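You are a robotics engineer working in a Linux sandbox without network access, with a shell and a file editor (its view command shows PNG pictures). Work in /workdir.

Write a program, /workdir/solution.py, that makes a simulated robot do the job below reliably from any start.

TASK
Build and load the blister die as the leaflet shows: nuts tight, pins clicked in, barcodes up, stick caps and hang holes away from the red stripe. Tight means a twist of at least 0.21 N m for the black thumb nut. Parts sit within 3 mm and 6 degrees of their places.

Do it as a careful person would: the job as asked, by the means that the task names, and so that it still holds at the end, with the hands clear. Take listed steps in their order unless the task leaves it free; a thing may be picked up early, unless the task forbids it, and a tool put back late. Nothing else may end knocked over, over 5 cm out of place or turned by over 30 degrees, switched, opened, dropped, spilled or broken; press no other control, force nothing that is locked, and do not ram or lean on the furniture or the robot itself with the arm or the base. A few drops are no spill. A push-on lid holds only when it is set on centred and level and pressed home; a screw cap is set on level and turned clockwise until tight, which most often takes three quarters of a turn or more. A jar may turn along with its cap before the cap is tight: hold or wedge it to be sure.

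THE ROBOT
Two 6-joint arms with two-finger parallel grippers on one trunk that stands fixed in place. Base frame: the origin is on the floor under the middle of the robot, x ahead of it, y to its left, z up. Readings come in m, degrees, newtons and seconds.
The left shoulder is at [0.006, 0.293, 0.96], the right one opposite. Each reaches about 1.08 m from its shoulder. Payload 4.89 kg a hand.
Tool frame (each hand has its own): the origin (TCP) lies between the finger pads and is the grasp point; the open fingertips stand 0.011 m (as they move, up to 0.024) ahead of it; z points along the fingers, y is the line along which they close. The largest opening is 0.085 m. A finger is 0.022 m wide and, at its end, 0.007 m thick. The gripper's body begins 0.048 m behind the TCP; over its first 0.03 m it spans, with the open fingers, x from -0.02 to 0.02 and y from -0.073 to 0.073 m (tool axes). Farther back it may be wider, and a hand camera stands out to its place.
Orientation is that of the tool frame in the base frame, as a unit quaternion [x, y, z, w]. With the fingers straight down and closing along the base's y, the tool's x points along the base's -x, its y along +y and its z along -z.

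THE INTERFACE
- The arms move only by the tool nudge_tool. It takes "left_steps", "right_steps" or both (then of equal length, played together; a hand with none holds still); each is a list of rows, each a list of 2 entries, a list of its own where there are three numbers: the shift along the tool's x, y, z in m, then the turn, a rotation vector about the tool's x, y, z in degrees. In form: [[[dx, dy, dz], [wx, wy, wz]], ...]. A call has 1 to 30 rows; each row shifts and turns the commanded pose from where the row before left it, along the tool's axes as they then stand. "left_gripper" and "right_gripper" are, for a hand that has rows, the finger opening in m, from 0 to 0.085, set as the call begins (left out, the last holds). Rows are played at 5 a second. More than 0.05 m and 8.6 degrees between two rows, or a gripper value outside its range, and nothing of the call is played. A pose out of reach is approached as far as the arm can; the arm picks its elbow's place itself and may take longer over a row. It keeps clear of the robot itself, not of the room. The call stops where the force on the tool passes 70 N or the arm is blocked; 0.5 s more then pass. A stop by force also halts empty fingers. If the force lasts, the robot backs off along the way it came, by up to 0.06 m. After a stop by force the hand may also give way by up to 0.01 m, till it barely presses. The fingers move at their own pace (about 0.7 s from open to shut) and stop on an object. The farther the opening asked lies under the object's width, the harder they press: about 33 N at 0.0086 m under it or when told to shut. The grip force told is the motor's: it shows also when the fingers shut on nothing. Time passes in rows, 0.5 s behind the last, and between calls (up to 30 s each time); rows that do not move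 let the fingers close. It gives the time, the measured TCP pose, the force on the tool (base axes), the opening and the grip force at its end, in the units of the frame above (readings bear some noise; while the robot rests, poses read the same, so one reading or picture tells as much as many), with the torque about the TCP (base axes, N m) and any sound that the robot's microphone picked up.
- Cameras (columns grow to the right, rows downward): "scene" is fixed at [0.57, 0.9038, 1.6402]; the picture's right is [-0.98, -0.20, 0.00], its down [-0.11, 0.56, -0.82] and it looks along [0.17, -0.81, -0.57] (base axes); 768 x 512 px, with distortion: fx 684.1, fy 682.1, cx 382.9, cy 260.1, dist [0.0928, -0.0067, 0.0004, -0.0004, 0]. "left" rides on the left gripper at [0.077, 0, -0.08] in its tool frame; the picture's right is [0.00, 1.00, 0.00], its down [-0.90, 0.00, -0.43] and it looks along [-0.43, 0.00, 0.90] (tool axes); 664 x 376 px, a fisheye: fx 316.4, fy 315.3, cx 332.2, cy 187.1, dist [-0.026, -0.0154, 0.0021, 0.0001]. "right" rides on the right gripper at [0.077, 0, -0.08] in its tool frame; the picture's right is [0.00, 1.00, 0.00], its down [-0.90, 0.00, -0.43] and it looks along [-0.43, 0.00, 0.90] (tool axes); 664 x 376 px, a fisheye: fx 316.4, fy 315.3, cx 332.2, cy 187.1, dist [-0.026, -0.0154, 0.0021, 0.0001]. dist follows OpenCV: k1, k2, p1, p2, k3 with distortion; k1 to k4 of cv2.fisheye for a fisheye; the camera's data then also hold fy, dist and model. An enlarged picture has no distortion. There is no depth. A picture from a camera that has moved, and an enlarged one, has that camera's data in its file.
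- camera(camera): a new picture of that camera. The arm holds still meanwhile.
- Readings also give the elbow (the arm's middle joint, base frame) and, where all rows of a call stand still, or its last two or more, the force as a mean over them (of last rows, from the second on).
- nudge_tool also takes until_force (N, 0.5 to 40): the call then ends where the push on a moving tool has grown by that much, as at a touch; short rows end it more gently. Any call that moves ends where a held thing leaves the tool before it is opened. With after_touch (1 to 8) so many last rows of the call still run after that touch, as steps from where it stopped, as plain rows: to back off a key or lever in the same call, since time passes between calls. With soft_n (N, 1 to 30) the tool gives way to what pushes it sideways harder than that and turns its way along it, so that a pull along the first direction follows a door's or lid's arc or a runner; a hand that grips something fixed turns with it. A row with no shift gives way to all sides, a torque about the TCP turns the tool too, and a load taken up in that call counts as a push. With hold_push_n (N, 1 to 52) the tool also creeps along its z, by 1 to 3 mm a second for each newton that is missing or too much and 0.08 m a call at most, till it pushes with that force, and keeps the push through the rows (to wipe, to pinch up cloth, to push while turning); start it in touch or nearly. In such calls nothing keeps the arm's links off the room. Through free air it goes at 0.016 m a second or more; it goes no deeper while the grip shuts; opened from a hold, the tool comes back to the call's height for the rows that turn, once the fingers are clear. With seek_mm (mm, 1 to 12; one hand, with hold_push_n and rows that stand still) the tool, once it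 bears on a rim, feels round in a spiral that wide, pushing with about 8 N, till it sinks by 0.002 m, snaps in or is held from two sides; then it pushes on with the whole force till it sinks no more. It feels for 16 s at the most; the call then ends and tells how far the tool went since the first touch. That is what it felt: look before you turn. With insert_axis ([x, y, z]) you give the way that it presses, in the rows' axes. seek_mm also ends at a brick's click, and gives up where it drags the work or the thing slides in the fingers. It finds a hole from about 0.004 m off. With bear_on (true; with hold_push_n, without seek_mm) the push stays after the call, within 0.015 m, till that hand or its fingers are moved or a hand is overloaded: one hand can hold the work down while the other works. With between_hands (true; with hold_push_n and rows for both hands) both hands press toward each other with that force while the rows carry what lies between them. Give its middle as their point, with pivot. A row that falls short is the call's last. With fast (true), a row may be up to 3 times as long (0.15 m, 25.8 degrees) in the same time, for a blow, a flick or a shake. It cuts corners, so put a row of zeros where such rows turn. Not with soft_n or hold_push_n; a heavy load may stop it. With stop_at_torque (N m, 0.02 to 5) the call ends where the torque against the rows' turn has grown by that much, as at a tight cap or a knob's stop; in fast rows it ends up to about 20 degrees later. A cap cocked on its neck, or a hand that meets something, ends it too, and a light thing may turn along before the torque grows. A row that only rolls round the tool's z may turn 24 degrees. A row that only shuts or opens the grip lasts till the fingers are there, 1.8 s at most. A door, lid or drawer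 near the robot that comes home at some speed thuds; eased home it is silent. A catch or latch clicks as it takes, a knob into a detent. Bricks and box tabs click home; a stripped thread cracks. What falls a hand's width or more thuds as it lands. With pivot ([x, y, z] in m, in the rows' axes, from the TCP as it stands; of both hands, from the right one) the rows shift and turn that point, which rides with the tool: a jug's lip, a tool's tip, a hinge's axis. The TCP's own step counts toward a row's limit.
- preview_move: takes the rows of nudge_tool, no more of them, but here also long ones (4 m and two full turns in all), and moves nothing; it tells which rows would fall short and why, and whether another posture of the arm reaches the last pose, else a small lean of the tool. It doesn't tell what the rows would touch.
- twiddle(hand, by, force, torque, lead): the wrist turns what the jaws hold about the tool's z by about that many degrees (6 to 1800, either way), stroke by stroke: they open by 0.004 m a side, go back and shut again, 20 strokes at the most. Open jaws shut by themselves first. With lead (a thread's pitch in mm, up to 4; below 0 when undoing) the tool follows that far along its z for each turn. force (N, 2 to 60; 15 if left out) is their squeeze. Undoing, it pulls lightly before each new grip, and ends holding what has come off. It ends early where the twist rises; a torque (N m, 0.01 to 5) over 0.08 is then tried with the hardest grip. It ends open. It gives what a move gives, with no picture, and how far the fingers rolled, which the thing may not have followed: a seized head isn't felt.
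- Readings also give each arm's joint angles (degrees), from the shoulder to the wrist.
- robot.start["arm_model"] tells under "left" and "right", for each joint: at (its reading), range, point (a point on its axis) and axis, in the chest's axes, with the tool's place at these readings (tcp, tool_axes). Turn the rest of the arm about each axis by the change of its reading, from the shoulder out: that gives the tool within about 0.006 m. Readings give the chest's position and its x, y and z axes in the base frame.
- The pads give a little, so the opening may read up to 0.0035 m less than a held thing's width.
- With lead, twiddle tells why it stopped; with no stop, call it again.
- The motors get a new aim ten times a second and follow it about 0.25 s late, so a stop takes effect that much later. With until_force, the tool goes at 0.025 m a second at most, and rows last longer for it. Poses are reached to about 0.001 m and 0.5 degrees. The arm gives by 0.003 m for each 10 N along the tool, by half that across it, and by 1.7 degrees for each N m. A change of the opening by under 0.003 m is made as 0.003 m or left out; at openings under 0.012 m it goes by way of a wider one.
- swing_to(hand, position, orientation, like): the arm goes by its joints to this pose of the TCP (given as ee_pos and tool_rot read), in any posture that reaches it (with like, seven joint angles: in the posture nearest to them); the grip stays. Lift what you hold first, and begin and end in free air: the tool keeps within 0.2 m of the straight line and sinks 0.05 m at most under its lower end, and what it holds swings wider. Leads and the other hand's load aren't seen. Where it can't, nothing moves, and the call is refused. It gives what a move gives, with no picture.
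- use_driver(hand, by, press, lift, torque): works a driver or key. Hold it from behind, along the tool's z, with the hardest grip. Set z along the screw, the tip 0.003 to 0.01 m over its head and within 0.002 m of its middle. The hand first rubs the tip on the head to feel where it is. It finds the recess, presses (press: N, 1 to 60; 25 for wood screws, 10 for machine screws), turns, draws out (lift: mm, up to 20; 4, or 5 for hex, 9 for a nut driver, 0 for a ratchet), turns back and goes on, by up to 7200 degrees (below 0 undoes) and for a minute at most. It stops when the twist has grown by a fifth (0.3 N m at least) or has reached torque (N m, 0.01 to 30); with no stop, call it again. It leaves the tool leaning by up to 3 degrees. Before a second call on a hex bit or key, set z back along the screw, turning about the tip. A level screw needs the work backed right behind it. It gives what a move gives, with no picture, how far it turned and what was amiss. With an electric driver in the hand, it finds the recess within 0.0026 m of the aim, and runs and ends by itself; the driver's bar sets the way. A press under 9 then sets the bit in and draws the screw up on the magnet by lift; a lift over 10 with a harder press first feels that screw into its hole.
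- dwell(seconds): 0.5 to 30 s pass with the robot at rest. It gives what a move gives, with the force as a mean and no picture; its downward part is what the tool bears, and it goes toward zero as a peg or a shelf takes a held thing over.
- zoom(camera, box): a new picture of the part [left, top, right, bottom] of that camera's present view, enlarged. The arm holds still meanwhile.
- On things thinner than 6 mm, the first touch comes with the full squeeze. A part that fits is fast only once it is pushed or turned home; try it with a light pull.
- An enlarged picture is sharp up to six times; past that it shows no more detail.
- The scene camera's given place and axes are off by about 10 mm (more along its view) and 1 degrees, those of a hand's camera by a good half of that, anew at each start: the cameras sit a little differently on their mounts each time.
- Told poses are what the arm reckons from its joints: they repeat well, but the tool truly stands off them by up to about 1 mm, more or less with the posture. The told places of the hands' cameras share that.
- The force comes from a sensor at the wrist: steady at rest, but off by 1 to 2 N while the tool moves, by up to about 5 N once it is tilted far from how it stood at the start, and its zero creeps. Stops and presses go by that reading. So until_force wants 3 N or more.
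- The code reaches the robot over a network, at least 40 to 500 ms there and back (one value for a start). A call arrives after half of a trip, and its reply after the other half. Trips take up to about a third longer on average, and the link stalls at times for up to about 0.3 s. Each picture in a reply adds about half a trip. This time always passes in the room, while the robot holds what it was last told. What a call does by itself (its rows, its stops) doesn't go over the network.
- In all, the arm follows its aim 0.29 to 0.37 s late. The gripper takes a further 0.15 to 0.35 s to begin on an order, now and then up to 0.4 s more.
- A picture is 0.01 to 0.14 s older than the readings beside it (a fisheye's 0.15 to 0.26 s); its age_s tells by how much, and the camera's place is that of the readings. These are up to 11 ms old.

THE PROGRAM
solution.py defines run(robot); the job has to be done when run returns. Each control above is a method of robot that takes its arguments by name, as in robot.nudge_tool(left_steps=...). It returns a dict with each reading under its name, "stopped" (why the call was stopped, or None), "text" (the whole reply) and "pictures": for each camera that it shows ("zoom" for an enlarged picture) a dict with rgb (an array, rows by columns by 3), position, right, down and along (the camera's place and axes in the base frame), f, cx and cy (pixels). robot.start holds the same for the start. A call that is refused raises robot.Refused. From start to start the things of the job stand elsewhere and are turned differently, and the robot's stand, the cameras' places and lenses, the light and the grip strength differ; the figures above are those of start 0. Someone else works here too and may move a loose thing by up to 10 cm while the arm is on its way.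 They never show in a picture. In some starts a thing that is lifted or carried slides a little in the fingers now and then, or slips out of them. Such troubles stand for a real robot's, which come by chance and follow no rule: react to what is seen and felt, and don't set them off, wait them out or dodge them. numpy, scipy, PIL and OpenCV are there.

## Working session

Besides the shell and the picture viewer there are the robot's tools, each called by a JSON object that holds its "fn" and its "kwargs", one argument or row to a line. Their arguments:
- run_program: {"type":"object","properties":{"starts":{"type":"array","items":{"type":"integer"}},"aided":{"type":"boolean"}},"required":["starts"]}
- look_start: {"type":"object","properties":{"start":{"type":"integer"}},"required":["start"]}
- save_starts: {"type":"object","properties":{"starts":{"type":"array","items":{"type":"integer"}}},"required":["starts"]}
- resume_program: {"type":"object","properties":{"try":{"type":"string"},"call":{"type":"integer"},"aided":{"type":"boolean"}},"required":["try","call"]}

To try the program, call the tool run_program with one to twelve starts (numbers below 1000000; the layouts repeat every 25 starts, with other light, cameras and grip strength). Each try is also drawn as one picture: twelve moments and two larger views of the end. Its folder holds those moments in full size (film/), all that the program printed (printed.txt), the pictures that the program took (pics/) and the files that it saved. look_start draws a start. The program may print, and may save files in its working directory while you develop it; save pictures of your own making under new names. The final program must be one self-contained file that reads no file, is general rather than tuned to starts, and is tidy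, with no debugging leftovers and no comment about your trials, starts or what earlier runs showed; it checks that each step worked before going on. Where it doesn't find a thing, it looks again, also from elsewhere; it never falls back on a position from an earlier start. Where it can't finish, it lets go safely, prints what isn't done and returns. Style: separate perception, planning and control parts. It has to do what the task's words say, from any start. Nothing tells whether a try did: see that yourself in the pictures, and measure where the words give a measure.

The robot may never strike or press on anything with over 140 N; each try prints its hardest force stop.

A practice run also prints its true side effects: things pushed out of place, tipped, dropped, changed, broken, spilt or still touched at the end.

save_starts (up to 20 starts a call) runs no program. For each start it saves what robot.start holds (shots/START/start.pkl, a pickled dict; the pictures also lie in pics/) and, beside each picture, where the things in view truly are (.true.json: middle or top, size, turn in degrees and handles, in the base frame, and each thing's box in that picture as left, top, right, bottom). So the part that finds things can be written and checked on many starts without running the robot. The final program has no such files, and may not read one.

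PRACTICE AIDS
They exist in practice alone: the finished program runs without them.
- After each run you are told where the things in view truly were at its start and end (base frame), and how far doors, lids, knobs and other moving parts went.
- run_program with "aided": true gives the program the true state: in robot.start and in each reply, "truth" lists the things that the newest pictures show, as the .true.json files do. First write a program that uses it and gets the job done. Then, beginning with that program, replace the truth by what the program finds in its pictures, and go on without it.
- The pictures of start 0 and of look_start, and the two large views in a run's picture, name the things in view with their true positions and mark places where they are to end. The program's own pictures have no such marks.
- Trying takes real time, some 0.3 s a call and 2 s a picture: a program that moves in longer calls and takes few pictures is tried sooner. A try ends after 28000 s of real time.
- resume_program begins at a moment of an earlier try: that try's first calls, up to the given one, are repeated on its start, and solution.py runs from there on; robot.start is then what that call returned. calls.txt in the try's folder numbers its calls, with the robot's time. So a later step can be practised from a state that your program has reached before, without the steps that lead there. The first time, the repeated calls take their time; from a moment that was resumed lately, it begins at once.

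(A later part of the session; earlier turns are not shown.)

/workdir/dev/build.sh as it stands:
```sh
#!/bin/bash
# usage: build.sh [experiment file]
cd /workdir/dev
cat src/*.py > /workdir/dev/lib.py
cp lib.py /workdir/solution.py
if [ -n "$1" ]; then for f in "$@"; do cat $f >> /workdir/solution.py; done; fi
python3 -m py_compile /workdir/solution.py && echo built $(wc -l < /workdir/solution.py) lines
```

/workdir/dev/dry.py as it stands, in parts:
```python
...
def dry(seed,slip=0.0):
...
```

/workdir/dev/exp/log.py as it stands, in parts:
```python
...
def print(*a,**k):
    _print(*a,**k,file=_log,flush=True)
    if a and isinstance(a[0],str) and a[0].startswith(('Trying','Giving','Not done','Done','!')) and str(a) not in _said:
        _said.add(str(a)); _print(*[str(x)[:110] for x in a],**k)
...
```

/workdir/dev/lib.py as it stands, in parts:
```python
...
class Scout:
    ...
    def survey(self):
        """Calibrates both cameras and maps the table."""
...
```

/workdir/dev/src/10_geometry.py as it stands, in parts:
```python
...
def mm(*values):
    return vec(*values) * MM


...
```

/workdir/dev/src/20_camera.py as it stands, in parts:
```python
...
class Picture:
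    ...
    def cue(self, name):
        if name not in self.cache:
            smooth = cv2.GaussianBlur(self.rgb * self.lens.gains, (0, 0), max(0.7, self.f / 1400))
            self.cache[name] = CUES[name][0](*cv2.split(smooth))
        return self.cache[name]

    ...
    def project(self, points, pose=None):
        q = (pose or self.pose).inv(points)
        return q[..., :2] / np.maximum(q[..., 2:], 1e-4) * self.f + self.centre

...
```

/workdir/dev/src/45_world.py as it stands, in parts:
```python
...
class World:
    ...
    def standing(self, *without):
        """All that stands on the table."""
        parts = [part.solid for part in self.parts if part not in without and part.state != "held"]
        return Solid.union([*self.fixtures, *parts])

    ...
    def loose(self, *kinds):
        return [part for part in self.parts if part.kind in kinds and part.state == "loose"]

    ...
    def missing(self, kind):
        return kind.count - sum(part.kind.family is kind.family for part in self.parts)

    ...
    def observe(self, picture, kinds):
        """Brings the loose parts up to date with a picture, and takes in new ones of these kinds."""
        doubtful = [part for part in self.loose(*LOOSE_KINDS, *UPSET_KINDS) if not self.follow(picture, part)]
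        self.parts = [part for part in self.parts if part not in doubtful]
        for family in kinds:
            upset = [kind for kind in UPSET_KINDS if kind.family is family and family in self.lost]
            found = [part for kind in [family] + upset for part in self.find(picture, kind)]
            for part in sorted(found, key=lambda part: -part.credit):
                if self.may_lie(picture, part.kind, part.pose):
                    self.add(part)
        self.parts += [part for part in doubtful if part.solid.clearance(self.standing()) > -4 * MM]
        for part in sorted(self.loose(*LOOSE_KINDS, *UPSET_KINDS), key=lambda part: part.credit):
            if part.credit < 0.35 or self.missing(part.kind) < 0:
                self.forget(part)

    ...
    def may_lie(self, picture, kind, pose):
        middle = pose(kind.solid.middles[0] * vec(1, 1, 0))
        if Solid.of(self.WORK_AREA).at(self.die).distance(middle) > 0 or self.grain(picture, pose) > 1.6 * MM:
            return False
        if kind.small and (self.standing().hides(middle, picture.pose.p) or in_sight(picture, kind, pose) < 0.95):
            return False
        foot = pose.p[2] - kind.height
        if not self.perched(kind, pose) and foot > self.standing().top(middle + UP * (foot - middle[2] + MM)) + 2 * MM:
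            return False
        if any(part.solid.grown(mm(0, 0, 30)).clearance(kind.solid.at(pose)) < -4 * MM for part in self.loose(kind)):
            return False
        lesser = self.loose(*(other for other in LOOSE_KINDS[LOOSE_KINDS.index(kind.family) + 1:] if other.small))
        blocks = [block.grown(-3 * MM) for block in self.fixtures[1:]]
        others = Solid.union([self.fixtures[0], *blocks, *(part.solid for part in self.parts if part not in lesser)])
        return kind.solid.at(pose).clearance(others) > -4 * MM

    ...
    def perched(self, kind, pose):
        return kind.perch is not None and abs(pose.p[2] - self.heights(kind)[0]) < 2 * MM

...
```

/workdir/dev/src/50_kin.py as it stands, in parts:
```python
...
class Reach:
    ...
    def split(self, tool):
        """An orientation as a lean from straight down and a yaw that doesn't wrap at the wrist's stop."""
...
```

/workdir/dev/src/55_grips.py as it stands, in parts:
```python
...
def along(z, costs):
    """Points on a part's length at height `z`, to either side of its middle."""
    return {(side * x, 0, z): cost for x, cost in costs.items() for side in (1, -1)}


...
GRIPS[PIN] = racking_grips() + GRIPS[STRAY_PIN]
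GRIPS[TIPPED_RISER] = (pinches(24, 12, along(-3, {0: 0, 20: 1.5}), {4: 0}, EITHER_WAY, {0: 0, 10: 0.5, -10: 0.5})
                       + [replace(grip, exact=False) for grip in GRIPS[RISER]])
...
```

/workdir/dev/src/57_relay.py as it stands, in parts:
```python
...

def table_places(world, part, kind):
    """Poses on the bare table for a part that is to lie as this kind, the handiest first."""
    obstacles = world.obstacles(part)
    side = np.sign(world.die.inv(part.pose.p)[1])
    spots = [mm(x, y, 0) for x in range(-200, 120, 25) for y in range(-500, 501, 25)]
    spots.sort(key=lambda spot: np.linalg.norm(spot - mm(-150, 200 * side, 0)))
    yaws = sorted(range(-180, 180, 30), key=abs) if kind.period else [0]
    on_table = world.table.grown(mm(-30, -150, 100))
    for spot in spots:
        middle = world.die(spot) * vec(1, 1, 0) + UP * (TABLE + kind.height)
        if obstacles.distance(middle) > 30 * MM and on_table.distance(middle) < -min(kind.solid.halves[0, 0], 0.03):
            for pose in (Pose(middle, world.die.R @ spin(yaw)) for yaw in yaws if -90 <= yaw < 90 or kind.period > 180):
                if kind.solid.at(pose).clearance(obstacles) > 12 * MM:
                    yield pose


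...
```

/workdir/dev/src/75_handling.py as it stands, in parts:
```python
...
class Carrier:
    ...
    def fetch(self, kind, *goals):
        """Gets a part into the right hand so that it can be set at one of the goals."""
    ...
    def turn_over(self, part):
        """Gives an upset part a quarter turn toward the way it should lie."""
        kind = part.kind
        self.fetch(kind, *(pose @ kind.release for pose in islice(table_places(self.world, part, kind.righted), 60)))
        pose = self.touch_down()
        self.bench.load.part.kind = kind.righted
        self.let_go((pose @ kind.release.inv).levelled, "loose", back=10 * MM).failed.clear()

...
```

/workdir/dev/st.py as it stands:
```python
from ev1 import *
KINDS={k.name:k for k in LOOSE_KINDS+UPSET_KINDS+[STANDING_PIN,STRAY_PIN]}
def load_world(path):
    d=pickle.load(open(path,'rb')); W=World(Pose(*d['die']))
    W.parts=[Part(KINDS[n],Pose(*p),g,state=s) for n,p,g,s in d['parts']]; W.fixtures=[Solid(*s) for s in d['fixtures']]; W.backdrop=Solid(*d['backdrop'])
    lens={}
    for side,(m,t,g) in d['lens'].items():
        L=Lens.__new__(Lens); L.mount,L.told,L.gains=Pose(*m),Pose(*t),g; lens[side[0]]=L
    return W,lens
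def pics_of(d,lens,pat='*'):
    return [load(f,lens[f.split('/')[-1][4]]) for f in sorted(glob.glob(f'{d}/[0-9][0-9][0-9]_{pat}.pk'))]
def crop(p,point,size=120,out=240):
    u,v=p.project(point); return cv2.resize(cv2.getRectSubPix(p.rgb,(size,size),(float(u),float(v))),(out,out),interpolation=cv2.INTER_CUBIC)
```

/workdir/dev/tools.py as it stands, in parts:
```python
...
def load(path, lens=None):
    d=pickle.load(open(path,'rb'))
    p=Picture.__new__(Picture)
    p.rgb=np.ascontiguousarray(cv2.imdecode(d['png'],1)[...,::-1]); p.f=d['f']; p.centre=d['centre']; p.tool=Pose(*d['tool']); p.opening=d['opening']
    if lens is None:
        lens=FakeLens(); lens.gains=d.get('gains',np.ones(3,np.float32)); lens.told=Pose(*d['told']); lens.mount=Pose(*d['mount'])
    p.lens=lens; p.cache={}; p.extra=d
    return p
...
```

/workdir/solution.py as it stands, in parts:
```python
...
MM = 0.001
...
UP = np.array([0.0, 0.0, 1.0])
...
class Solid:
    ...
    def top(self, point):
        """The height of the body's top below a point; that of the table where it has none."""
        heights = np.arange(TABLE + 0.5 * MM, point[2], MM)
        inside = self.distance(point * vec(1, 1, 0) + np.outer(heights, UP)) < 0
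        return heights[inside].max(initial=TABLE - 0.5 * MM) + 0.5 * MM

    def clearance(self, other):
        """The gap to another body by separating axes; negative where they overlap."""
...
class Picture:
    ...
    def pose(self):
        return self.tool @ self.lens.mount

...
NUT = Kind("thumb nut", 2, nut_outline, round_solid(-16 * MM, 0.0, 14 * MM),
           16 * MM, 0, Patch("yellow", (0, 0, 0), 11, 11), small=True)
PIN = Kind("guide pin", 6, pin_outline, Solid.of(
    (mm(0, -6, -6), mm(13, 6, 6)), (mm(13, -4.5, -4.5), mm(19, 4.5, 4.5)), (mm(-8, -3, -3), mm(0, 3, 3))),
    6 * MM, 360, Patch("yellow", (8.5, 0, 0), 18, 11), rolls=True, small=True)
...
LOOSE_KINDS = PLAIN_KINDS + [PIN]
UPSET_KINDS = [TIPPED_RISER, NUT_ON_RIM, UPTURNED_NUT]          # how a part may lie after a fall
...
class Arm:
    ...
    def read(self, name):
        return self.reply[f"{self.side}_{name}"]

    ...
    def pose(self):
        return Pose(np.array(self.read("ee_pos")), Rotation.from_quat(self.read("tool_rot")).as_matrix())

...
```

```bash
cd /workdir/dev; cat > t20.py <<'E'
from st import *
d='/workdir/runs/030_start1'; W,lens=load_world(d+'/survey.st')
tiles=[]
for n,at in ((38,(-56,-152,2)),(44,(-50,-151,-4)),(45,(-50,-156,14)),(56,(2,-392,14)),(59,(46,174,14)),(65,(-129,223,14)),(97,(-102,-108,2)),(107,(53,187,14)),(73,(-57,-161,14)),(200,(-91,134,2)),(200,(-52,196,2)),(35,(-50,-150,2))):
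    f=glob.glob(f'{d}/{n:03d}*')[0]; p=load(f,lens[f.split('/')[-1][4]]); c=crop(p,W.die(mm(*at)),160 if n!=35 else 500,200)
    u,v=p.project(W.die(mm(*at))).astype(int); L=p.cue('light'); print(n,round(float(np.median(L[v-5:v+5,u-5:u+5])-np.percentile(L,70)),2),round(float(np.median(p.cue('red')[v-5:v+5,u-5:u+5])),2))
    tiles.append(c)
im=np.vstack([np.hstack(tiles[:6]),np.hstack(tiles[6:])]); cv2.imwrite('/workdir/out/a.png',im[...,::-1])
E
python t20.py
```

```text
38 -0.61 0.0
44 -0.76 -0.03
45 -1.71 -0.0
56 -0.39 0.11
59 -0.69 0.07
65 0.11 0.08
97 -0.27 0.11
107 -0.97 0.08
73 -0.64 0.01
200 -0.25 0.11
200 -0.36 0.1
35 -0.85 0.01
```

View /workdir/out/a.png

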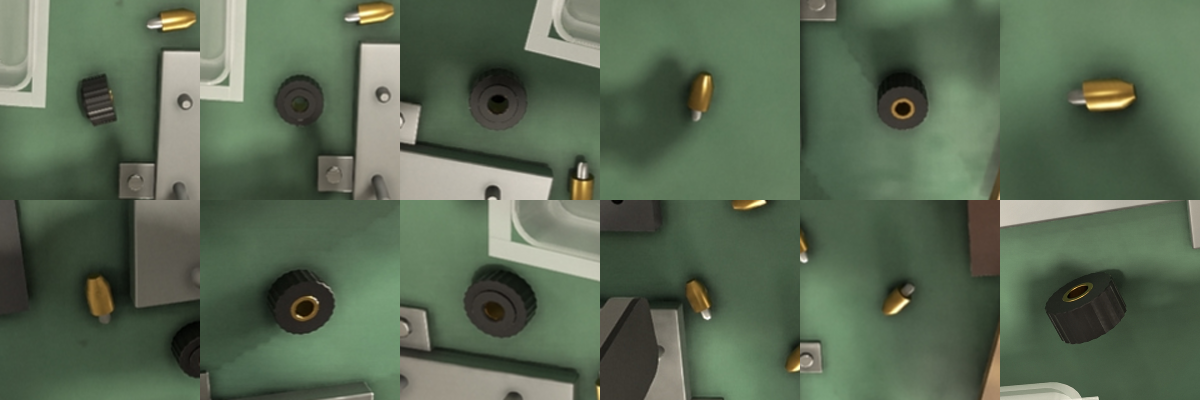

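```bash
cd /workdir/dev; python - <<'E'
def sub(p,a,b):
    s=open(p).read(); assert s.count(a)==1,(p,a,s.count(a)); open(p,'w').write(s.replace(a,b))
sub('src/45_world.py',"""            upset = [kind for kind in UPSET_KINDS if kind.family is family and family in self.lost]
""","""            fallen = family in self.lost and self.missing(family) > 0
            upset = [kind for kind in UPSET_KINDS if fallen and kind.family is family]
""")
sub('src/45_world.py',"""        foot = pose.p[2] - kind.height
        if not self.perched(kind, pose) and foot > self.standing().top(middle + UP * (foot - middle[2] + MM)) + 2 * MM:
""","""        foot, firm = pose.p[2] - kind.height, self.standing(*(part for part in self.parts if part.state == "loose"))
        if not self.perched(kind, pose) and foot > firm.top(middle + UP * (foot - middle[2] + MM)) + 2 * MM:
""")
sub('src/45_world.py',"""        lesser = self.loose(*(other for other in LOOSE_KINDS[LOOSE_KINDS.index(kind.family) + 1:] if other.small))
""","""        lesser = [] if kind.small and kind.righted else self.loose(PIN, *[NUT] * (not kind.small)) * (kind is not PIN)
""")
sub('src/55_grips.py',"along(-3, {0: 0, 20: 1.5}), {4: 0}","{(0, 0, -3): 0}, {4: 0}")
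sub('src/57_relay.py','def table_places(world, part, kind):\n    """Poses on the bare table for a part that is to lie as this kind, the handiest first."""','def table_places(world, part, kind, room=12 * MM):\n    """Poses on the bare table, with so much room round them, for a part that is to lie as this kind; handiest first."""')
sub('src/57_relay.py',"clearance(obstacles) > 12 * MM:","clearance(obstacles) > room:")
sub('src/75_handling.py',"""        self.fetch(kind, *(pose @ kind.release for pose in islice(table_places(self.world, part, kind.righted), 60)))
""","""        places = islice(table_places(self.world, part, kind.righted, room=28 * MM), 60)
        self.fetch(kind, *(pose @ kind.release for pose in places))
""")
E
grep -n "lesser" src/45_world.py; ./build.sh; awk 'length>120' /workdir/solution.py; python t16.py | cut -c1-150
```

```text
112:        lesser = [] if kind.small and kind.righted else self.loose(PIN, *[NUT] * (not kind.small)) * (kind is not PIN)
114:        others = Solid.union([self.fixtures[0], *blocks, *(part.solid for part in self.parts if part not in lesser)])
built 2304 lines
62 053 ['riser bar [-137.  215.   12.] 0.97', 'tipped ri [-137.  215.   12.] 0.74', 'tipped ri [-165.  408.   12.] 0.78'] 0.2s
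62 054 ['riser bar [-137.  215.   12.] 0.72', 'tipped ri [-164.  408.   12.] 0.75'] 0.1s
62 055 ['riser bar [-137.  215.   12.] 0.77'] 0.1s
62 087 ['riser bar [-164.  408.   12.] 0.65', 'tipped ri [-164.  408.   12.] 0.78'] 0.1s
62 088 ['tipped ri [-164.  408.   12.] 0.78', 'tipped ri [-164.  408.   12.] 0.78'] 0.1s
62 089 ['tipped ri [-164.  408.   12.] 0.72'] 0.1s
62 090 ['tipped ri [-164.  408.   12.] 0.53'] 0.2s
62 091 ['tipped ri [-164.  409.   12.] 0.59'] 0.1s
85 095 ['thumb nut [-100.   85.    4.] 1.00', 'thumb nut [-214.  140.    2.] 0.59', 'upturned  [-214.  143.   -4.] 0.78', 'upturned  [-99.  85.  -4.] 
85 096 ['thumb nut [-100.   85.    4.] 0.95', 'thumb nut [-215.  144.    2.] 0.51', 'thumb nut [-104.   83.    2.] 0.49', 'upturned  [-99.  85.  -4.] 
85 097 ['thumb nut [-214.  144.    2.] 0.57', 'upturned  [-214.  144.   -4.] 0.78'] 0.2s
85 138 ['thumb nut [-212.  139.    2.] 0.54', 'upturned  [-214.  143.   -4.] 0.75'] 0.2s
85 139 ['upturned  [-215.  144.   -4.] 0.75'] 0.2s
85 140 ['thumb nut [-213.  145.    2.] 0.56', 'upturned  [-214.  144.   -4.] 0.78'] 0.3s
85 141 ['thumb nut [-216.  143.    2.] 0.53', 'upturned  [-214.  143.   -4.] 0.71'] 0.3s
85 142 ['thumb nut [-213.  144.    2.] 0.49', 'upturned  [-214.  144.   -4.] 0.71'] 0.2s
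063 [0. 0. 0.] [0. 0. 0.]
064 [0. 0. 0.] [0. 0. 0.]
065 [0. 0. 0.] [0. 0. 0.]
075 [0. 0. 0.] [0. 0. 0.]
tipped riser bar True [-150.  201.   13.] cost 0.4 lean 0 50 0.0s [655.3 -47.9 764. ] [  -0.     0.  -179.9]
upturned thumb nut True [-150.  200.    2.] cost 0.2 lean 36 54 0.1s [ 654.9 -101.3  754. ] [ 0.   0.  72.1]
thumb nut on its rim True [-150.  200.   -4.] cost 0.3 lean 36 54 0.0s [ 654.9 -101.3  756. ] [ 0.   0.  60.1]
```

```bash
cd /workdir/dev; python - <<'E'
def sub(p,a,b):
    s=open(p).read(); assert s.count(a)==1,(p,a,s.count(a)); open(p,'w').write(s.replace(a,b))
sub('src/45_world.py',"""        lesser = [] if kind.small and kind.righted else self.loose(PIN, *[NUT] * (not kind.small)) * (kind is not PIN)
""","""        lesser = self.loose(PIN) if kind is NUT else [] if kind.small else self.loose(NUT, PIN)
""")
E
./build.sh; cat > dry2.py <<'E'
"""Dry runs on surveyed worlds."""
import dry,os,sys,glob
from st import load_world
seen={}
for d in sorted(glob.glob('/workdir/runs/0[1-9][0-9]_*'),reverse=True):
    n=int(d.split('start')[1])%25
    if n not in seen and os.path.exists(d+'/survey.st'): seen[n]=d
dry.truth_world=lambda n: load_world(seen[n]+'/survey.st')[0]
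for n in map(int,sys.argv[2:]): dry.dry(n,float(sys.argv[1]))
E
(python dry2.py 0 $(seq 0 12) > /tmp/d1.txt 2>&1 &); python dry2.py 0 $(seq 13 24) > /tmp/d2.txt 2>&1; sleep 15; cat /tmp/d1.txt /tmp/d2.txt | cut -c1-200
```

```text
built 2304 lines
0 undone [] sim 1019s calls 518 cpu 18s hits [] []
1 undone [] sim 1007s calls 516 cpu 18s hits [] []
2 undone [] sim 998s calls 514 cpu 20s hits [] []
3 undone [] sim 998s calls 514 cpu 37s hits [] []
4 undone [] sim 975s calls 492 cpu 21s hits [] []
Giving up: a riser bar is not to be found
5 undone ['riser bar 1 of 2'] sim 488s calls 203 cpu 9s hits [] []
6 undone [] sim 996s calls 503 cpu 40s hits [] []
7 undone [] sim 986s calls 502 cpu 33s hits [] []
Giving up: no nest board can be reached
8 undone ['nest board 1 of 1'] sim 327s calls 164 cpu 22s hits [] []
9 undone [] sim 1070s calls 545 cpu 31s hits [] [('b nut', 109, 40, -175, 225)]
10 undone [] sim 1062s calls 543 cpu 54s hits [] [('card', 38, -219, 73, -208)]
11 undone [] sim 998s calls 513 cpu 39s hits [] [('b nut', 114, 111, -125, 250)]
12 undone [] sim 1008s calls 516 cpu 28s hits [] []
13 undone [] sim 992s calls 502 cpu 22s hits [] []
14 undone [] sim 1014s calls 515 cpu 23s hits [] []
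15 undone [] sim 978s calls 502 cpu 40s hits [] []
16 undone [] sim 1037s calls 528 cpu 30s hits [] [('b nut', 138, 100, -125, 225)]
17 undone [] sim 998s calls 514 cpu 31s hits [] []
18 undone [] sim 1047s calls 531 cpu 31s hits [] []
19 undone [] sim 1008s calls 514 cpu 34s hits [] [('b nut', 120, 91, -50, 225)]
20 undone [] sim 1035s calls 530 cpu 36s hits [] []
21 undone [] sim 1047s calls 538 cpu 58s hits [] []
22 undone [] sim 1015s calls 516 cpu 30s hits [] []
23 undone [] sim 990s calls 502 cpu 24s hits [] []
24 undone [] sim 952s calls 486 cpu 15s hits [] [('ister', 130, -111, -150, -350)]
```

```bash
cd /workdir/runs; ls -d *start58 *start8 *start33 *start55 *start30 *start5 2>/dev/null; head -3 022_start58/log.txt | cut -c1-150; grep -n "Giving\|Done\|Not done\|nest board" 022_start58/log.txt | cut -c1-150 | head; head -3 020_start55/log.txt | cut -c1-150; cd ../dev; cat plan_view.py | head -30; cat pl1.py
```

```text
010_start30
011_start33
020_start55
022_start58
! survey [ 0.806  -0.2005  0.752 ] {'glue stick': -1}
= g True 79.0 pic 25
  seen 26 guide pin [-0.3 -0.7  0. ] 1.9 (0.91 1.00)
149:  seen 94 nest board [-1.1 -1.8  0. ] 0.1 (1.00 0.39)
150:Giving up: no nest board can be reached
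154:Not done: nest board 1 of 1, thumb nut 1 of 2, thumb nut 2 of 2, guide pin 1 of 6, guide pin 2 of 6, guide pin 3 of 6, guide pin 4 of 6, guide pin
survey [ 0.8049 -0.2506  0.752 ] {'riser bar': 2, 'thumb nut': 1}
take guide pin right t=116.9 pic=27 at [-130.  161.   -6.] yaw 163 lean 16 w 11.8 cost 0.0+0.2
  feel t=119.3 d=[-0.2  0.4  0.8] r=[-0.2 -0.   0.1] w=17.6 g=0.0 F=[-0.7  0.3  0.4]
from pl1 import *
def view(W,x0=-250,x1=240,y0=-330,y1=330,k=1.1,extra=()):
    im=np.full((int((x1-x0)*k),int((y1-y0)*k),3),(60,110,70),np.uint8)
    def box(s,col):
        for c in W.die.inv(s.corners).reshape(-1,8,3):
            uv=np.stack([(y1-c[:,1]*1000)*k,(x1-c[:,0]*1000)*k],1).astype(np.int32)
            cv2.fillConvexPoly(im,cv2.convexHull(uv),col)
    for f in W.fixtures: box(f,(110,110,110))
    for p in W.parts:
        col={PIN:(250,200,0),NUT:(0,0,0),CARD:(230,230,230),BLISTER:(170,200,220),BOARD:(200,150,90),RISER:(110,60,50)}.get(p.kind,(220,220,60))
        box(p.solid,col)
    for f in W.fixtures[1:]:
        for c in W.die.inv(f.corners).reshape(-1,8,3):
            uv=np.stack([(y1-c[:,1]*1000)*k,(x1-c[:,0]*1000)*k],1).astype(np.int32); cv2.polylines(im,[cv2.convexHull(uv)],True,(255,0,0))
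    return im
if __name__=='__main__':
    ims=[]
    for s in map(int,sys.argv[1:]):
        im=view(truth_world(s)); cv2.putText(im,str(s),(5,30),0,1,(255,255,255),2); ims.append(im)
    sheet('a.png',ims,3,0.75)
from ev1 import *
import time,sys
START=pickle.load(open('/workdir/shots/0/start.pkl','rb'))
class A:
    def __init__(s,side): s.reach=Reach(START,side); s.side=side
R,L=A('right'),A('left')
DIES={s:(x,y) for (x,y),ss in {(.855,-.2):(0,1,3,9,16,17,19,21,22,23),(.805,-.25):(2,4,5,7,11,12,14,20),(.805,-.2):(6,8,13,15,24),(.805,-.3):(10,),(.905,-.2):(18,)}.items() for s in ss}
def truth_world(s):
    W=World(Pose.level(*DIES[s],0.752))
    for k,P in truth_of(s):
        if k is BOARD: P=P@Pose.level(-0.006,0,0)
        if k.perch: P=P.at_height(W.heights(k)[0])
        W.parts.append(Part(k,P))
        if k.perch: W.fixtures.append(k.perch.at(P))
    wall = Solid.of((mm(0,-220,0), mm(200,220,300)))
    far=max([W.die.inv(q.solid.corners)[:,0].max() for q in W.parts if abs(W.die.inv(q.pose.p)[1])<0.2]+[0.16])+0.01
    W.backdrop=wall.at(W.die@Pose(vec(far,0,-0.012),turn(vec(0,18,0))))
    return W
SEATS=[(PIN,None) for h in RACK_HOLES]+[(RISER,Pose.level(*(h+mm(0,0,24)))) for h in STUDS]+[(BOARD,Pose.level(0,0,0.034))]+[(NUT,Pose.level(*(h+mm(0,0,58)))) for h in STUDS]\
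  +[(STANDING_PIN,Pose.level(*(h+mm(0,0,34)))) for h in PIN_HOLES]+[(BLISTER,Pose.level(*(h+mm(0,0,42)))) for h in NESTS]+[(STICK,Pose.level(*(h+mm(0,0,41)))) for h in NESTS]+[(CARD,Pose.level(*(h+mm(0,0,41.8)))) for h in NESTS]
def simulate(W):
    out=[]; holes=list(RACK_HOLES)
    for kind,seat in SEATS:
        goals=[W.die@seat] if seat else [W.die@Pose(h+mm(0,0,3.5),UPRIGHT.R) for h in holes]
        n=kind.name.split()[-1][:3]
        for tries in range(5):
            parts=W.loose(kind)
            if not parts: break
            tg=[Site.seat(R.reach,W,kind,g) for g in goals]; t=time.time()
            e=plan_errand([R.reach,L.reach],W,parts,tg); dt=time.time()-t
            if e is None:
                p=parts[0]; out.append(f'{n}[FAIL {(W.die.inv(p.pose.p)*1000).round()[:2]} {p.pose.yaw:.0f} {dt:.0f}s]'); k=0; break
            p,tgt=e; tr=plan_transfer(Site.source(tgt.reach,W,p),tgt)
            if tr.pick.exit.any(): out.append(f'{n}exit{(tr.pick.exit*1000).round()}')
            if tgt in tg:
                k=tg.index(tgt)
                if tr.cost>4.5: out.append(f'{n}{tr.cost:.1f}')
                break
            out.append(f'{n}[{p.kind.name[:5] if p.kind is not kind else ""}{"r" if tgt.reach is R.reach else "l"}{tr.cost:.1f} {dt:.0f}s]'); p.pose=tgt.pose
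        if not parts: continue
        p.pose=goals[k]; p.state='home'
        if kind is PIN: holes.pop(k); p.kind=STANDING_PIN; p.pose=Pose(goals[k].p-mm(0,0,3.5),np.eye(3)); p.state='loose'
        if kind is STANDING_PIN:
            st=Site.source(R.reach,W,p,grips=PRESSES).first_stance()
            if not st or st.tool.lean>1: out.append(f'press{st.tool.lean:.0f}' if st else 'pressFAIL')
        if kind is NUT:
            p.pose=p.pose.raised(-0.008); tool=p.pose@pinch(mm(0,0,-8),4.5*MM,28*MM,0,0); m=R.reach.margin(tool.raised(HOVER))
            if m<0.01: out.append(f'nutreach{m*1000:.0f}')
        if kind in(BLISTER,STICK,CARD): p.pose=p.pose.raised({BLISTER:-0.007,STICK:-0.024,CARD:-0.006}[kind])
    return out
if __name__=='__main__':
  for s in map(int,sys.argv[1:]):
    W=truth_world(s); t0=time.time(); out=simulate(W)
    print(s,W.die.p[:2],'%.0fs'%(time.time()-t0),' '.join(out),flush=True)
```

```bash
cd /workdir/dev; cp -r src snaps/src_031; ./build.sh exp/dbg.py exp/log.py; df -h /workdir | tail -1; du -sh /workdir/runs
```

```text
built 2429 lines
/dev/vda        252G  3.2G   78G   4% /
1.7G	/workdir/runs
```

{"fn": "run_program", "kwargs": {
  "starts": [105,108,122,114,120,110,124,118,121,111]
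}}

```text
start 105: the program ran to its end; ended at 1446 s after 903 calls; force stops 0; side effects: none; picture: runs/031_start105/film.png
truly, at the start (base frame, m): nest board middle [0.89, 0.103, 0.765], turned -116.0 degrees; riser bar middle [0.64, 0.08, 0.752], turned 0.0 degrees; trial blister middle [0.668, -0.471, 0.755], turned -89.0 degrees; trial glue stick middle [0.719, -0.584, 0.752], turned -16.0 degrees; trial card middle [0.935, -0.487, 0.758], turned -100.0 degrees; riser bar middle [0.903, -0.083, 0.752], turned -87.0 degrees; trial blister middle [0.878, -0.751, 0.755], turned 107.0 degrees; trial glue stick middle [0.712, -0.399, 0.752], turned -90.0 degrees; trial card middle [0.957, -0.601, 0.758], turned -73.0 degrees; guide pin middle [0.696, -0.179, 0.746], turned 55.0 degrees; guide pin middle [0.691, 0.121, 0.746], turned 40.0 degrees; guide pin middle [0.946, -0.306, 0.746], turned 109.0 degrees; guide pin middle [0.705, -0.231, 0.746], turned -104.0 degrees; guide pin middle [0.669, -0.087, 0.746], turned 163.0 degrees; guide pin middle [0.61, -0.415, 0.746], turned -127.0 degrees; black thumb nut middle [0.704, 0.03, 0.748], turned 75.0 degrees
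truly, at the end (base frame, m): nest board middle [0.811, -0.251, 0.781], turned -90.0 degrees; riser bar middle [0.806, -0.354, 0.764], turned -90.0 degrees; trial blister middle [0.806, -0.287, 0.772], turned -90.0 degrees; trial glue stick middle [0.806, -0.214, 0.772], turned -90.0 degrees; trial card middle [0.806, -0.287, 0.788], turned -90.0 degrees; riser bar middle [0.805, -0.146, 0.764], turned -90.0 degrees; trial blister middle [0.806, -0.215, 0.772], turned 90.0 degrees; trial glue stick middle [0.806, -0.286, 0.772], turned -90.0 degrees; trial card middle [0.805, -0.215, 0.788], turned -90.0 degrees; guide pin middle [0.76, -0.322, 0.793], turned 62.0 degrees; guide pin middle [0.887, -0.286, 0.792], turned 12.0 degrees; guide pin middle [0.76, -0.251, 0.792], turned 57.0 degrees; guide pin middle [0.85, -0.251, 0.792], turned 155.0 degrees; guide pin middle [0.76, -0.179, 0.792], turned -161.0 degrees; guide pin middle [0.887, -0.215, 0.792], turned -179.0 degrees; black thumb nut middle [0.805, -0.354, 0.794], turned 50.0 degrees
Done: the die is built and loaded.

start 108: the program ran to its end; ended at 1456 s after 928 calls; force stops 0; side effects: none; picture: runs/031_start108/film.png
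truly, at the start (base frame, m): nest board middle [0.874, 0.121, 0.765], turned -78.0 degrees; riser bar middle [0.628, 0.157, 0.752], turned 1.0 degrees; trial blister middle [0.686, -0.392, 0.755], turned -95.0 degrees; trial glue stick middle [0.824, -0.635, 0.752], turned 159.0 degrees; trial card middle [0.867, -0.437, 0.758], turned -105.0 degrees; riser bar middle [0.677, 0.189, 0.752], turned 179.0 degrees; trial blister middle [0.638, -0.519, 0.755], turned -26.0 degrees; trial glue stick middle [0.653, -0.646, 0.752], turned 111.0 degrees; trial card middle [0.953, -0.542, 0.758], turned -96.0 degrees; guide pin middle [0.579, 0.15, 0.746], turned -66.0 degrees; guide pin middle [0.947, -0.34, 0.746], turned 31.0 degrees; guide pin middle [0.983, -0.132, 0.746], turned -87.0 degrees; guide pin middle [0.714, -0.225, 0.746], turned 97.0 degrees; guide pin middle [0.78, -0.535, 0.746], turned -10.0 degrees; guide pin middle [0.922, -0.215, 0.746], turned -145.0 degrees; black thumb nut middle [0.724, -0.047, 0.748], turned -11.0 degrees
truly, at the end (base frame, m): nest board middle [0.811, -0.2, 0.781], turned -90.0 degrees; riser bar middle [0.806, -0.096, 0.764], turned -90.0 degrees; trial blister middle [0.806, -0.236, 0.772], turned -90.0 degrees; trial glue stick middle [0.807, -0.235, 0.772], turned -90.0 degrees; trial card middle [0.805, -0.236, 0.788], turned -90.0 degrees; riser bar middle [0.805, -0.304, 0.764], turned 90.0 degrees; trial blister middle [0.806, -0.164, 0.772], turned -90.0 degrees; trial glue stick middle [0.807, -0.165, 0.772], turned -90.0 degrees; trial card middle [0.805, -0.164, 0.788], turned -90.0 degrees; guide pin middle [0.887, -0.235, 0.792], turned 113.0 degrees; guide pin middle [0.761, -0.2, 0.792], turned 102.0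 degrees; guide pin middle [0.85, -0.2, 0.792], turned 46.0 degrees; guide pin middle [0.761, -0.272, 0.792], turned -121.0 degrees; guide pin middle [0.761, -0.128, 0.792], turned 142.0 degrees; guide pin middle [0.887, -0.164, 0.792], turned 25.0 degrees; black thumb nut middle [0.805, -0.096, 0.794], turned -71.0 degrees
Trying again: the fingers didn't shut on a blister as they should
Done: the die is built and loaded.

start 122: the program ran to its end; ended at 1439 s after 1062 calls; force stops 0; side effects: none; picture: runs/031_start122/film.png
truly, at the start (base frame, m): nest board middle [0.964, 0.096, 0.765], turned -78.0 degrees; riser bar middle [0.707, 0.096, 0.752], turned 0.0 degrees; trial blister middle [0.823, -0.447, 0.755], turned 7.0 degrees; trial glue stick middle [0.686, -0.516, 0.752], turned 179.0 degrees; trial card middle [0.995, -0.35, 0.758], turned -97.0 degrees; riser bar middle [0.793, 0.153, 0.752], turned 7.0 degrees; trial blister middle [0.728, -0.725, 0.755], turned 48.0 degrees; trial glue stick middle [0.89, -0.611, 0.752], turned 71.0 degrees; trial card middle [0.978, -0.488, 0.758], turned -70.0 degrees; guide pin middle [0.67, 0.233, 0.746], turned -54.0 degrees; guide pin middle [1.035, -0.083, 0.746], turned 156.0 degrees; guide pin middle [0.639, -0.276, 0.746], turned -91.0 degrees; guide pin middle [0.663, -0.419, 0.746], turned -37.0 degrees; guide pin middle [0.674, -0.375, 0.746], turned 170.0 degrees; guide pin middle [0.759, -0.208, 0.746], turned -60.0 degrees; black thumb nut middle [0.756, -0.016, 0.748], turned 104.0 degrees
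truly, at the end (base frame, m): nest board middle [0.861, -0.2, 0.781], turned -90.0 degrees; riser bar middle [0.854, -0.304, 0.764], turned -89.0 degrees; trial blister middle [0.855, -0.165, 0.772], turned 90.0 degrees; trial glue stick middle [0.856, -0.237, 0.772], turned -90.0 degrees; trial card middle [0.855, -0.165, 0.788], turned -90.0 degrees; riser bar middle [0.854, -0.097, 0.764], turned -90.0 degrees; trial blister middle [0.856, -0.236, 0.772], turned 90.0 degrees; trial glue stick middle [0.854, -0.165, 0.772], turned -90.0 degrees; trial card middle [0.855, -0.236, 0.788], turned -90.0 degrees; guide pin middle [0.81, -0.128, 0.792], turned 173.0 degrees; guide pin middle [0.811, -0.272, 0.792], turned 152.0 degrees; guide pin middle [0.9, -0.2, 0.791], turned 4.0 degrees; guide pin middle [0.937, -0.236, 0.792], turned 93.0 degrees; guide pin middle [0.937, -0.164, 0.793], turned -67.0 degrees; guide pin middle [0.81, -0.2, 0.792], turned 76.0 degrees; black thumb nut middle [0.855, -0.304, 0.794], turned 77.0 degrees
Trying again: a guide pin doesn't find its hole in the board
Done: the die is built and loaded.

start 114: the program ran to its end; ended at 1470 s after 897 calls; force stops 0; side effects: none; picture: runs/031_start114/film.png
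truly, at the start (base frame, m): nest board middle [0.855, 0.101, 0.765], turned -86.0 degrees; riser bar middle [0.668, 0.11, 0.752], turned 169.0 degrees; trial blister middle [0.737, -0.551, 0.755], turned -64.0 degrees; trial glue stick middle [0.794, -0.704, 0.752], turned 46.0 degrees; trial card middle [0.907, -0.461, 0.758], turned -111.0 degrees; riser bar middle [0.715, -0.057, 0.752], turned 7.0 degrees; trial blister middle [0.652, -0.753, 0.755], turned -74.0 degrees; trial glue stick middle [0.899, -0.722, 0.752], turned -174.0 degrees; trial card middle [0.937, -0.59, 0.758], turned -105.0 degrees; guide pin middle [0.646, -0.026, 0.746], turned -43.0 degrees; guide pin middle [0.648, -0.396, 0.746], turned 55.0 degrees; guide pin middle [0.885, -0.38, 0.746], turned -127.0 degrees; guide pin middle [0.599, -0.352, 0.746], turned 1.0 degrees; guide pin middle [0.903, -0.073, 0.746], turned 80.0 degrees; guide pin middle [0.769, -0.125, 0.746], turned 91.0 degrees; black thumb nut middle [0.707, -0.306, 0.748], turned 63.0 degrees
truly, at the end (base frame, m): nest board middle [0.812, -0.25, 0.781], turned -90.0 degrees; riser bar middle [0.804, -0.354, 0.764], turned 90.0 degrees; trial blister middle [0.806, -0.285, 0.772], turned -90.0 degrees; trial glue stick middle [0.805, -0.214, 0.772], turned -91.0 degrees; trial card middle [0.806, -0.213, 0.788], turned -91.0 degrees; riser bar middle [0.806, -0.146, 0.764], turned -90.0 degrees; trial blister middle [0.805, -0.215, 0.772], turned -90.0 degrees; trial glue stick middle [0.807, -0.285, 0.772], turned -90.0 degrees; trial card middle [0.805, -0.286, 0.788], turned -90.0 degrees; guide pin middle [0.887, -0.214, 0.792], turned 125.0 degrees; guide pin middle [0.76, -0.25, 0.792], turned -16.0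 degrees; guide pin middle [0.76, -0.321, 0.792], turned 58.0 degrees; guide pin middle [0.851, -0.25, 0.792], turned 113.0 degrees; guide pin middle [0.887, -0.285, 0.793], turned 158.0 degrees; guide pin middle [0.761, -0.178, 0.793], turned 128.0 degrees; black thumb nut middle [0.805, -0.146, 0.794], turned 84.0 degrees
Done: the die is built and loaded.

start 120: the program ran to its end; ended at 2006 s after 1495 calls; force stops 0; side effects: none; picture: runs/031_start120/film.png
truly, at the start (base frame, m): nest board middle [0.846, 0.103, 0.765], turned -75.0 degrees; riser bar middle [0.649, 0.038, 0.752], turned -178.0 degrees; trial blister middle [0.681, -0.419, 0.755], turned -80.0 degrees; trial glue stick middle [0.864, -0.711, 0.752], turned 172.0 degrees; trial card middle [0.888, -0.481, 0.758], turned -68.0 degrees; riser bar middle [0.694, 0.095, 0.752], turned 2.0 degrees; trial blister middle [0.704, -0.595, 0.755], turned 71.0 degrees; trial glue stick middle [0.75, -0.704, 0.752], turned -41.0 degrees; trial card middle [0.894, -0.583, 0.758], turned -90.0 degrees; guide pin middle [0.778, -0.075, 0.746], turned 119.0 degrees; guide pin middle [0.858, -0.109, 0.746], turned 57.0 degrees; guide pin middle [0.918, -0.21, 0.746], turned 92.0 degrees; guide pin middle [0.761, -0.418, 0.746], turned -145.0 degrees; guide pin middle [0.598, -0.186, 0.746], turned 5.0 degrees; guide pin middle [0.91, -0.12, 0.746], turned 61.0 degrees; black thumb nut middle [0.674, -0.087, 0.748], turned 127.0 degrees
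truly, at the end (base frame, m): nest board middle [0.811, -0.251, 0.781], turned -90.0 degrees; riser bar middle [0.806, -0.146, 0.764], turned 90.0 degrees; trial blister middle [0.681, -0.417, 0.755], turned -81.0 degrees; trial glue stick middle [0.864, -0.711, 0.752], turned 172.0 degrees; trial card middle [0.888, -0.481, 0.758], turned -68.0 degrees; riser bar middle [0.805, -0.355, 0.764], turned -90.0 degrees; trial blister middle [0.704, -0.595, 0.755], turned 71.0 degrees; trial glue stick middle [0.75, -0.704, 0.752], turned -41.0 degrees; trial card middle [0.894, -0.583, 0.758], turned -90.0 degrees; guide pin middle [0.65, -0.332, 0.758], turned -140.0 degrees; guide pin middle [0.651, -0.26, 0.758], turned 177.0 degrees; guide pin middle [0.652, -0.224, 0.758], turned 106.0 degrees; guide pin middle [0.667, -0.47, 0.746], turned -92.0 degrees; guide pin middle [0.651, -0.296, 0.758], turned 111.0 degrees; guide pin middle [0.651, -0.188, 0.758], turned 47.0 degrees; black thumb nut middle [0.805, -0.354, 0.794], turned 108.0 degrees
Trying again: a guide pin doesn't find its hole in the rack
Trying again: a guide pin doesn't find its hole in the board
Trying again: a standing guide pin doesn't sit where it should
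Trying again: the fingers met something beside a guide pin
Not done: guide pin 1 of 6, guide pin 2 of 6, guide pin 3 of 6, guide pin 4 of 6, guide pin 5 of 6, guide pin

start 110: the program ran to its end; ended at 1513 s after 1053 calls; force stops 0; side effects: none; picture: runs/031_start110/film.png
truly, at the start (base frame, m): nest board middle [0.891, 0.03, 0.765], turned -74.0 degrees; riser bar middle [0.63, -0.011, 0.752], turned -16.0 degrees; trial blister middle [0.677, -0.489, 0.755], turned -82.0 degrees; trial glue stick middle [0.708, -0.775, 0.752], turned 179.0 degrees; trial card middle [0.844, -0.518, 0.758], turned -74.0 degrees; riser bar middle [0.726, 0.057, 0.752], turned 7.0 degrees; trial blister middle [0.665, -0.622, 0.755], turned 73.0 degrees; trial glue stick middle [0.907, -0.745, 0.752], turned 118.0 degrees; trial card middle [0.847, -0.632, 0.758], turned -91.0 degrees; guide pin middle [0.794, -0.504, 0.746], turned 87.0 degrees; guide pin middle [0.876, -0.164, 0.746], turned 134.0 degrees; guide pin middle [0.713, -0.295, 0.746], turned -171.0 degrees; guide pin middle [0.712, -0.135, 0.746], turned -91.0 degrees; guide pin middle [0.605, -0.229, 0.746], turned 63.0 degrees; guide pin middle [0.706, -0.381, 0.746], turned 95.0 degrees; black thumb nut middle [0.705, -0.216, 0.748], turned -148.0 degrees
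truly, at the end (base frame, m): nest board middle [0.811, -0.301, 0.781], turned -90.0 degrees; riser bar middle [0.805, -0.404, 0.764], turned -90.0 degrees; trial blister middle [0.806, -0.266, 0.772], turned -90.0 degrees; trial glue stick middle [0.805, -0.336, 0.772], turned -90.0 degrees; trial card middle [0.806, -0.265, 0.788], turned -90.0 degrees; riser bar middle [0.806, -0.197, 0.764], turned -90.0 degrees; trial blister middle [0.806, -0.336, 0.772], turned 90.0 degrees; trial glue stick middle [0.805, -0.264, 0.772], turned -90.0 degrees; trial card middle [0.805, -0.336, 0.788], turned -91.0 degrees; guide pin middle [0.76, -0.372, 0.792], turned -47.0 degrees; guide pin middle [0.761, -0.229, 0.792], turned 123.0 degrees; guide pin middle [0.761, -0.301, 0.792], turned -149.0 degrees; guide pin middle [0.85, -0.301, 0.792], turned -173.0 degrees; guide pin middle [0.887, -0.337, 0.793], turned 108.0 degrees; guide pin middle [0.887, -0.265, 0.792], turned 174.0 degrees; black thumb nut middle [0.805, -0.196, 0.794], turned -127.0 degrees
Trying again: a guide pin doesn't find its hole in the board
Done: the die is built and loaded.

start 124: the program ran to its end; ended at 1122 s after 816 calls; force stops 0; side effects: none; picture: runs/031_start124/film.png
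truly, at the start (base frame, m): nest board middle [0.862, 0.068, 0.765], turned -103.0 degrees; riser bar middle [0.652, 0.102, 0.752], turned -4.0 degrees; trial blister middle [0.706, -0.467, 0.755], turned -92.0 degrees; trial glue stick middle [0.735, -0.556, 0.752], turned -133.0 degrees; trial card middle [0.883, -0.488, 0.758], turned -81.0 degrees; riser bar middle [0.714, -0.026, 0.752], turned -6.0 degrees; trial blister middle [0.935, -0.36, 0.755], turned -21.0 degrees; trial glue stick middle [0.647, -0.706, 0.752], turned 135.0 degrees; trial card middle [0.877, -0.62, 0.758], turned -92.0 degrees; guide pin middle [0.657, -0.085, 0.746], turned -113.0 degrees; guide pin middle [0.985, -0.264, 0.746], turned 176.0 degrees; guide pin middle [0.692, -0.33, 0.746], turned -57.0 degrees; guide pin middle [0.717, 0.115, 0.746], turned -122.0 degrees; guide pin middle [0.654, -0.547, 0.746], turned 117.0 degrees; guide pin middle [0.588, -0.462, 0.746], turned 116.0 degrees; black thumb nut middle [0.611, -0.095, 0.748], turned 8.0 degrees
truly, at the end (base frame, m): nest board middle [0.812, -0.251, 0.781], turned -90.0 degrees; riser bar middle [0.805, -0.354, 0.764], turned -90.0 degrees; trial blister middle [0.805, -0.215, 0.772], turned -90.0 degrees; trial glue stick middle [0.806, -0.287, 0.772], turned -90.0 degrees; trial card middle [0.805, -0.216, 0.788], turned -90.0 degrees; riser bar middle [0.806, -0.147, 0.764], turned -90.0 degrees; trial blister middle [0.806, -0.286, 0.772], turned -90.0 degrees; trial glue stick middle [0.807, -0.215, 0.772], turned -89.0 degrees; trial card middle [0.805, -0.287, 0.788], turned -90.0 degrees; guide pin middle [0.761, -0.18, 0.792], turned -1.0 degrees; guide pin middle [0.887, -0.215, 0.792], turned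 152.0 degrees; guide pin middle [0.851, -0.251, 0.792], turned -73.0 degrees; guide pin middle [0.761, -0.251, 0.792], turned 55.0 degrees; guide pin middle [0.887, -0.287, 0.792], turned 55.0 degrees; guide pin middle [0.761, -0.323, 0.793], turned 63.0 degrees; black thumb nut middle [0.805, -0.354, 0.794], turned -11.0 degrees
Done: the die is built and loaded.

start 118: the program ran to its end; ended at 1385 s after 1008 calls; force stops 0; side effects: none; picture: runs/031_start118/film.png
truly, at the start (base frame, m): nest board middle [1.007, 0.114, 0.765], turned -95.0 degrees; riser bar middle [0.755, 0.173, 0.752], turned 4.0 degrees; trial blister middle [0.811, -0.413, 0.755], turned -70.0 degrees; trial glue stick middle [0.913, -0.647, 0.752], turned 110.0 degrees; trial card middle [0.978, -0.383, 0.758], turned -127.0 degrees; riser bar middle [0.835, 0.111, 0.752], turned -18.0 degrees; trial blister middle [0.803, -0.603, 0.755], turned -11.0 degrees; trial glue stick middle [0.71, -0.657, 0.752], turned -13.0 degrees; trial card middle [0.954, -0.561, 0.758], turned -91.0 degrees; guide pin middle [0.815, -0.325, 0.746], turned -14.0 degrees; guide pin middle [0.7, -0.412, 0.746], turned 57.0 degrees; guide pin middle [1.05, -0.161, 0.746], turned 106.0 degrees; guide pin middle [0.836, 0.002, 0.746], turned -83.0 degrees; guide pin middle [0.814, -0.236, 0.746], turned -85.0 degrees; guide pin middle [0.695, -0.258, 0.746], turned -6.0 degrees; black thumb nut middle [0.759, -0.054, 0.748], turned 175.0 degrees
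truly, at the end (base frame, m): nest board middle [0.911, -0.201, 0.781], turned -90.0 degrees; riser bar middle [0.905, -0.304, 0.764], turned -90.0 degrees; trial blister middle [0.906, -0.237, 0.772], turned -90.0 degrees; trial glue stick middle [0.904, -0.165, 0.772], turned -90.0 degrees; trial card middle [0.904, -0.165, 0.788], turned -90.0 degrees; riser bar middle [0.905, -0.097, 0.764], turned -90.0 degrees; trial blister middle [0.905, -0.165, 0.772], turned 90.0 degrees; trial glue stick middle [0.906, -0.236, 0.772], turned -90.0 degrees; trial card middle [0.905, -0.237, 0.788], turned -90.0 degrees; guide pin middle [0.86, -0.13, 0.792], turned 163.0 degrees; guide pin middle [0.987, -0.165, 0.792], turned 114.0 degrees; guide pin middle [0.951, -0.201, 0.792], turned -176.0 degrees; guide pin middle [0.861, -0.201, 0.793], turned 167.0 degrees; guide pin middle [0.86, -0.273, 0.793], turned -138.0 degrees; guide pin middle [0.987, -0.237, 0.792], turned -152.0 degrees; black thumb nut middle [0.905, -0.096, 0.794], turned 177.0 degrees
Done: the die is built and loaded.

start 121: the program ran to its end; ended at 1477 s after 1063 calls; force stops 0; side effects: none; picture: runs/031_start121/film.png
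truly, at the start (base frame, m): nest board middle [0.89, 0.15, 0.765], turned -80.0 degrees; riser bar middle [0.672, 0.066, 0.752], turned 33.0 degrees; trial blister middle [0.727, -0.432, 0.755], turned -159.0 degrees; trial glue stick middle [0.717, -0.544, 0.752], turned -98.0 degrees; trial card middle [0.868, -0.405, 0.758], turned -92.0 degrees; riser bar middle [0.75, 0.13, 0.752], turned 0.0 degrees; trial blister middle [0.886, -0.659, 0.755], turned -89.0 degrees; trial glue stick middle [0.745, -0.608, 0.752], turned 82.0 degrees; trial card middle [0.979, -0.526, 0.758], turned -86.0 degrees; guide pin middle [0.924, -0.065, 0.746], turned -19.0 degrees; guide pin middle [0.974, -0.067, 0.746], turned -50.0 degrees; guide pin middle [1.0, -0.336, 0.746], turned -89.0 degrees; guide pin middle [0.83, -0.485, 0.746], turned -19.0 degrees; guide pin middle [0.656, -0.184, 0.746], turned -95.0 degrees; guide pin middle [0.762, -0.25, 0.746], turned -73.0 degrees; black thumb nut middle [0.8, -0.035, 0.748], turned 162.0 degrees
truly, at the end (base frame, m): nest board middle [0.862, -0.2, 0.781], turned -90.0 degrees; riser bar middle [0.855, -0.096, 0.764], turned 90.0 degrees; trial blister middle [0.856, -0.165, 0.772], turned -91.0 degrees; trial glue stick middle [0.856, -0.236, 0.772], turned -91.0 degrees; trial card middle [0.855, -0.236, 0.788], turned -90.0 degrees; riser bar middle [0.855, -0.304, 0.764], turned -90.0 degrees; trial blister middle [0.856, -0.236, 0.772], turned -90.0 degrees; trial glue stick middle [0.857, -0.164, 0.772], turned -90.0 degrees; trial card middle [0.855, -0.165, 0.788], turned -90.0 degrees; guide pin middle [0.811, -0.272, 0.792], turned 108.0 degrees; guide pin middle [0.811, -0.2, 0.792], turned 156.0 degrees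; guide pin middle [0.81, -0.129, 0.792], turned -159.0 degrees; guide pin middle [0.938, -0.236, 0.792], turned 130.0 degrees; guide pin middle [0.938, -0.164, 0.793], turned 154.0 degrees; guide pin middle [0.901, -0.2, 0.792], turned 175.0 degrees; black thumb nut middle [0.855, -0.096, 0.794], turned 122.0 degrees
Trying again: the right arm was stopped in row 4 (right hand): the held thing left the tool; the commanded pose is now the m
Done: the die is built and loaded.

start 111: the program ran to its end; ended at 1328 s after 968 calls; force stops 0; side effects: none; picture: runs/031_start111/film.png
truly, at the start (base frame, m): nest board middle [0.894, 0.079, 0.765], turned -87.0 degrees; riser bar middle [0.633, -0.039, 0.752], turned 27.0 degrees; trial blister middle [0.734, -0.418, 0.755], turned -85.0 degrees; trial glue stick middle [0.715, -0.627, 0.752], turned 108.0 degrees; trial card middle [0.914, -0.387, 0.758], turned -58.0 degrees; riser bar middle [0.703, 0.153, 0.752], turned 12.0 degrees; trial blister middle [0.667, -0.515, 0.755], turned -76.0 degrees; trial glue stick middle [0.72, -0.78, 0.752], turned -8.0 degrees; trial card middle [0.869, -0.534, 0.758], turned -68.0 degrees; guide pin middle [0.583, 0.133, 0.746], turned 10.0 degrees; guide pin middle [0.989, -0.206, 0.746], turned -165.0 degrees; guide pin middle [0.712, -0.311, 0.746], turned 156.0 degrees; guide pin middle [0.927, -0.228, 0.746], turned 5.0 degrees; guide pin middle [0.736, -0.1, 0.746], turned -92.0 degrees; guide pin middle [0.593, -0.182, 0.746], turned 155.0 degrees; black thumb nut middle [0.966, -0.08, 0.748], turned 73.0 degrees
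truly, at the end (base frame, m): nest board middle [0.811, -0.251, 0.781], turned -90.0 degrees; riser bar middle [0.805, -0.146, 0.764], turned 90.0 degrees; trial blister middle [0.805, -0.286, 0.772], turned -90.0 degrees; trial glue stick middle [0.807, -0.215, 0.772], turned -90.0 degrees; trial card middle [0.805, -0.215, 0.788], turned -90.0 degrees; riser bar middle [0.806, -0.354, 0.764], turned -90.0 degrees; trial blister middle [0.805, -0.215, 0.772], turned -90.0 degrees; trial glue stick middle [0.807, -0.286, 0.772], turned -90.0 degrees; trial card middle [0.806, -0.286, 0.788], turned -89.0 degrees; guide pin middle [0.85, -0.25, 0.793], turned 80.0 degrees; guide pin middle [0.76, -0.179, 0.792], turned 176.0 degrees; guide pin middle [0.761, -0.322, 0.792], turned 91.0 degrees; guide pin middle [0.887, -0.286, 0.792], turned 133.0 degrees; guide pin middle [0.887, -0.214, 0.792], turned 165.0 degrees; guide pin middle [0.76, -0.251, 0.793], turned -158.0 degrees; black thumb nut middle [0.805, -0.146, 0.794], turned 72.0 degrees
Trying again: the right arm was stopped in row 21 (right hand): the held thing left the tool; the commanded pose is now the 
Trying again: a guide pin doesn't find its hole in the board
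Trying again: a blister has slipped out of the fingers
Done: the die is built and loaded.
```

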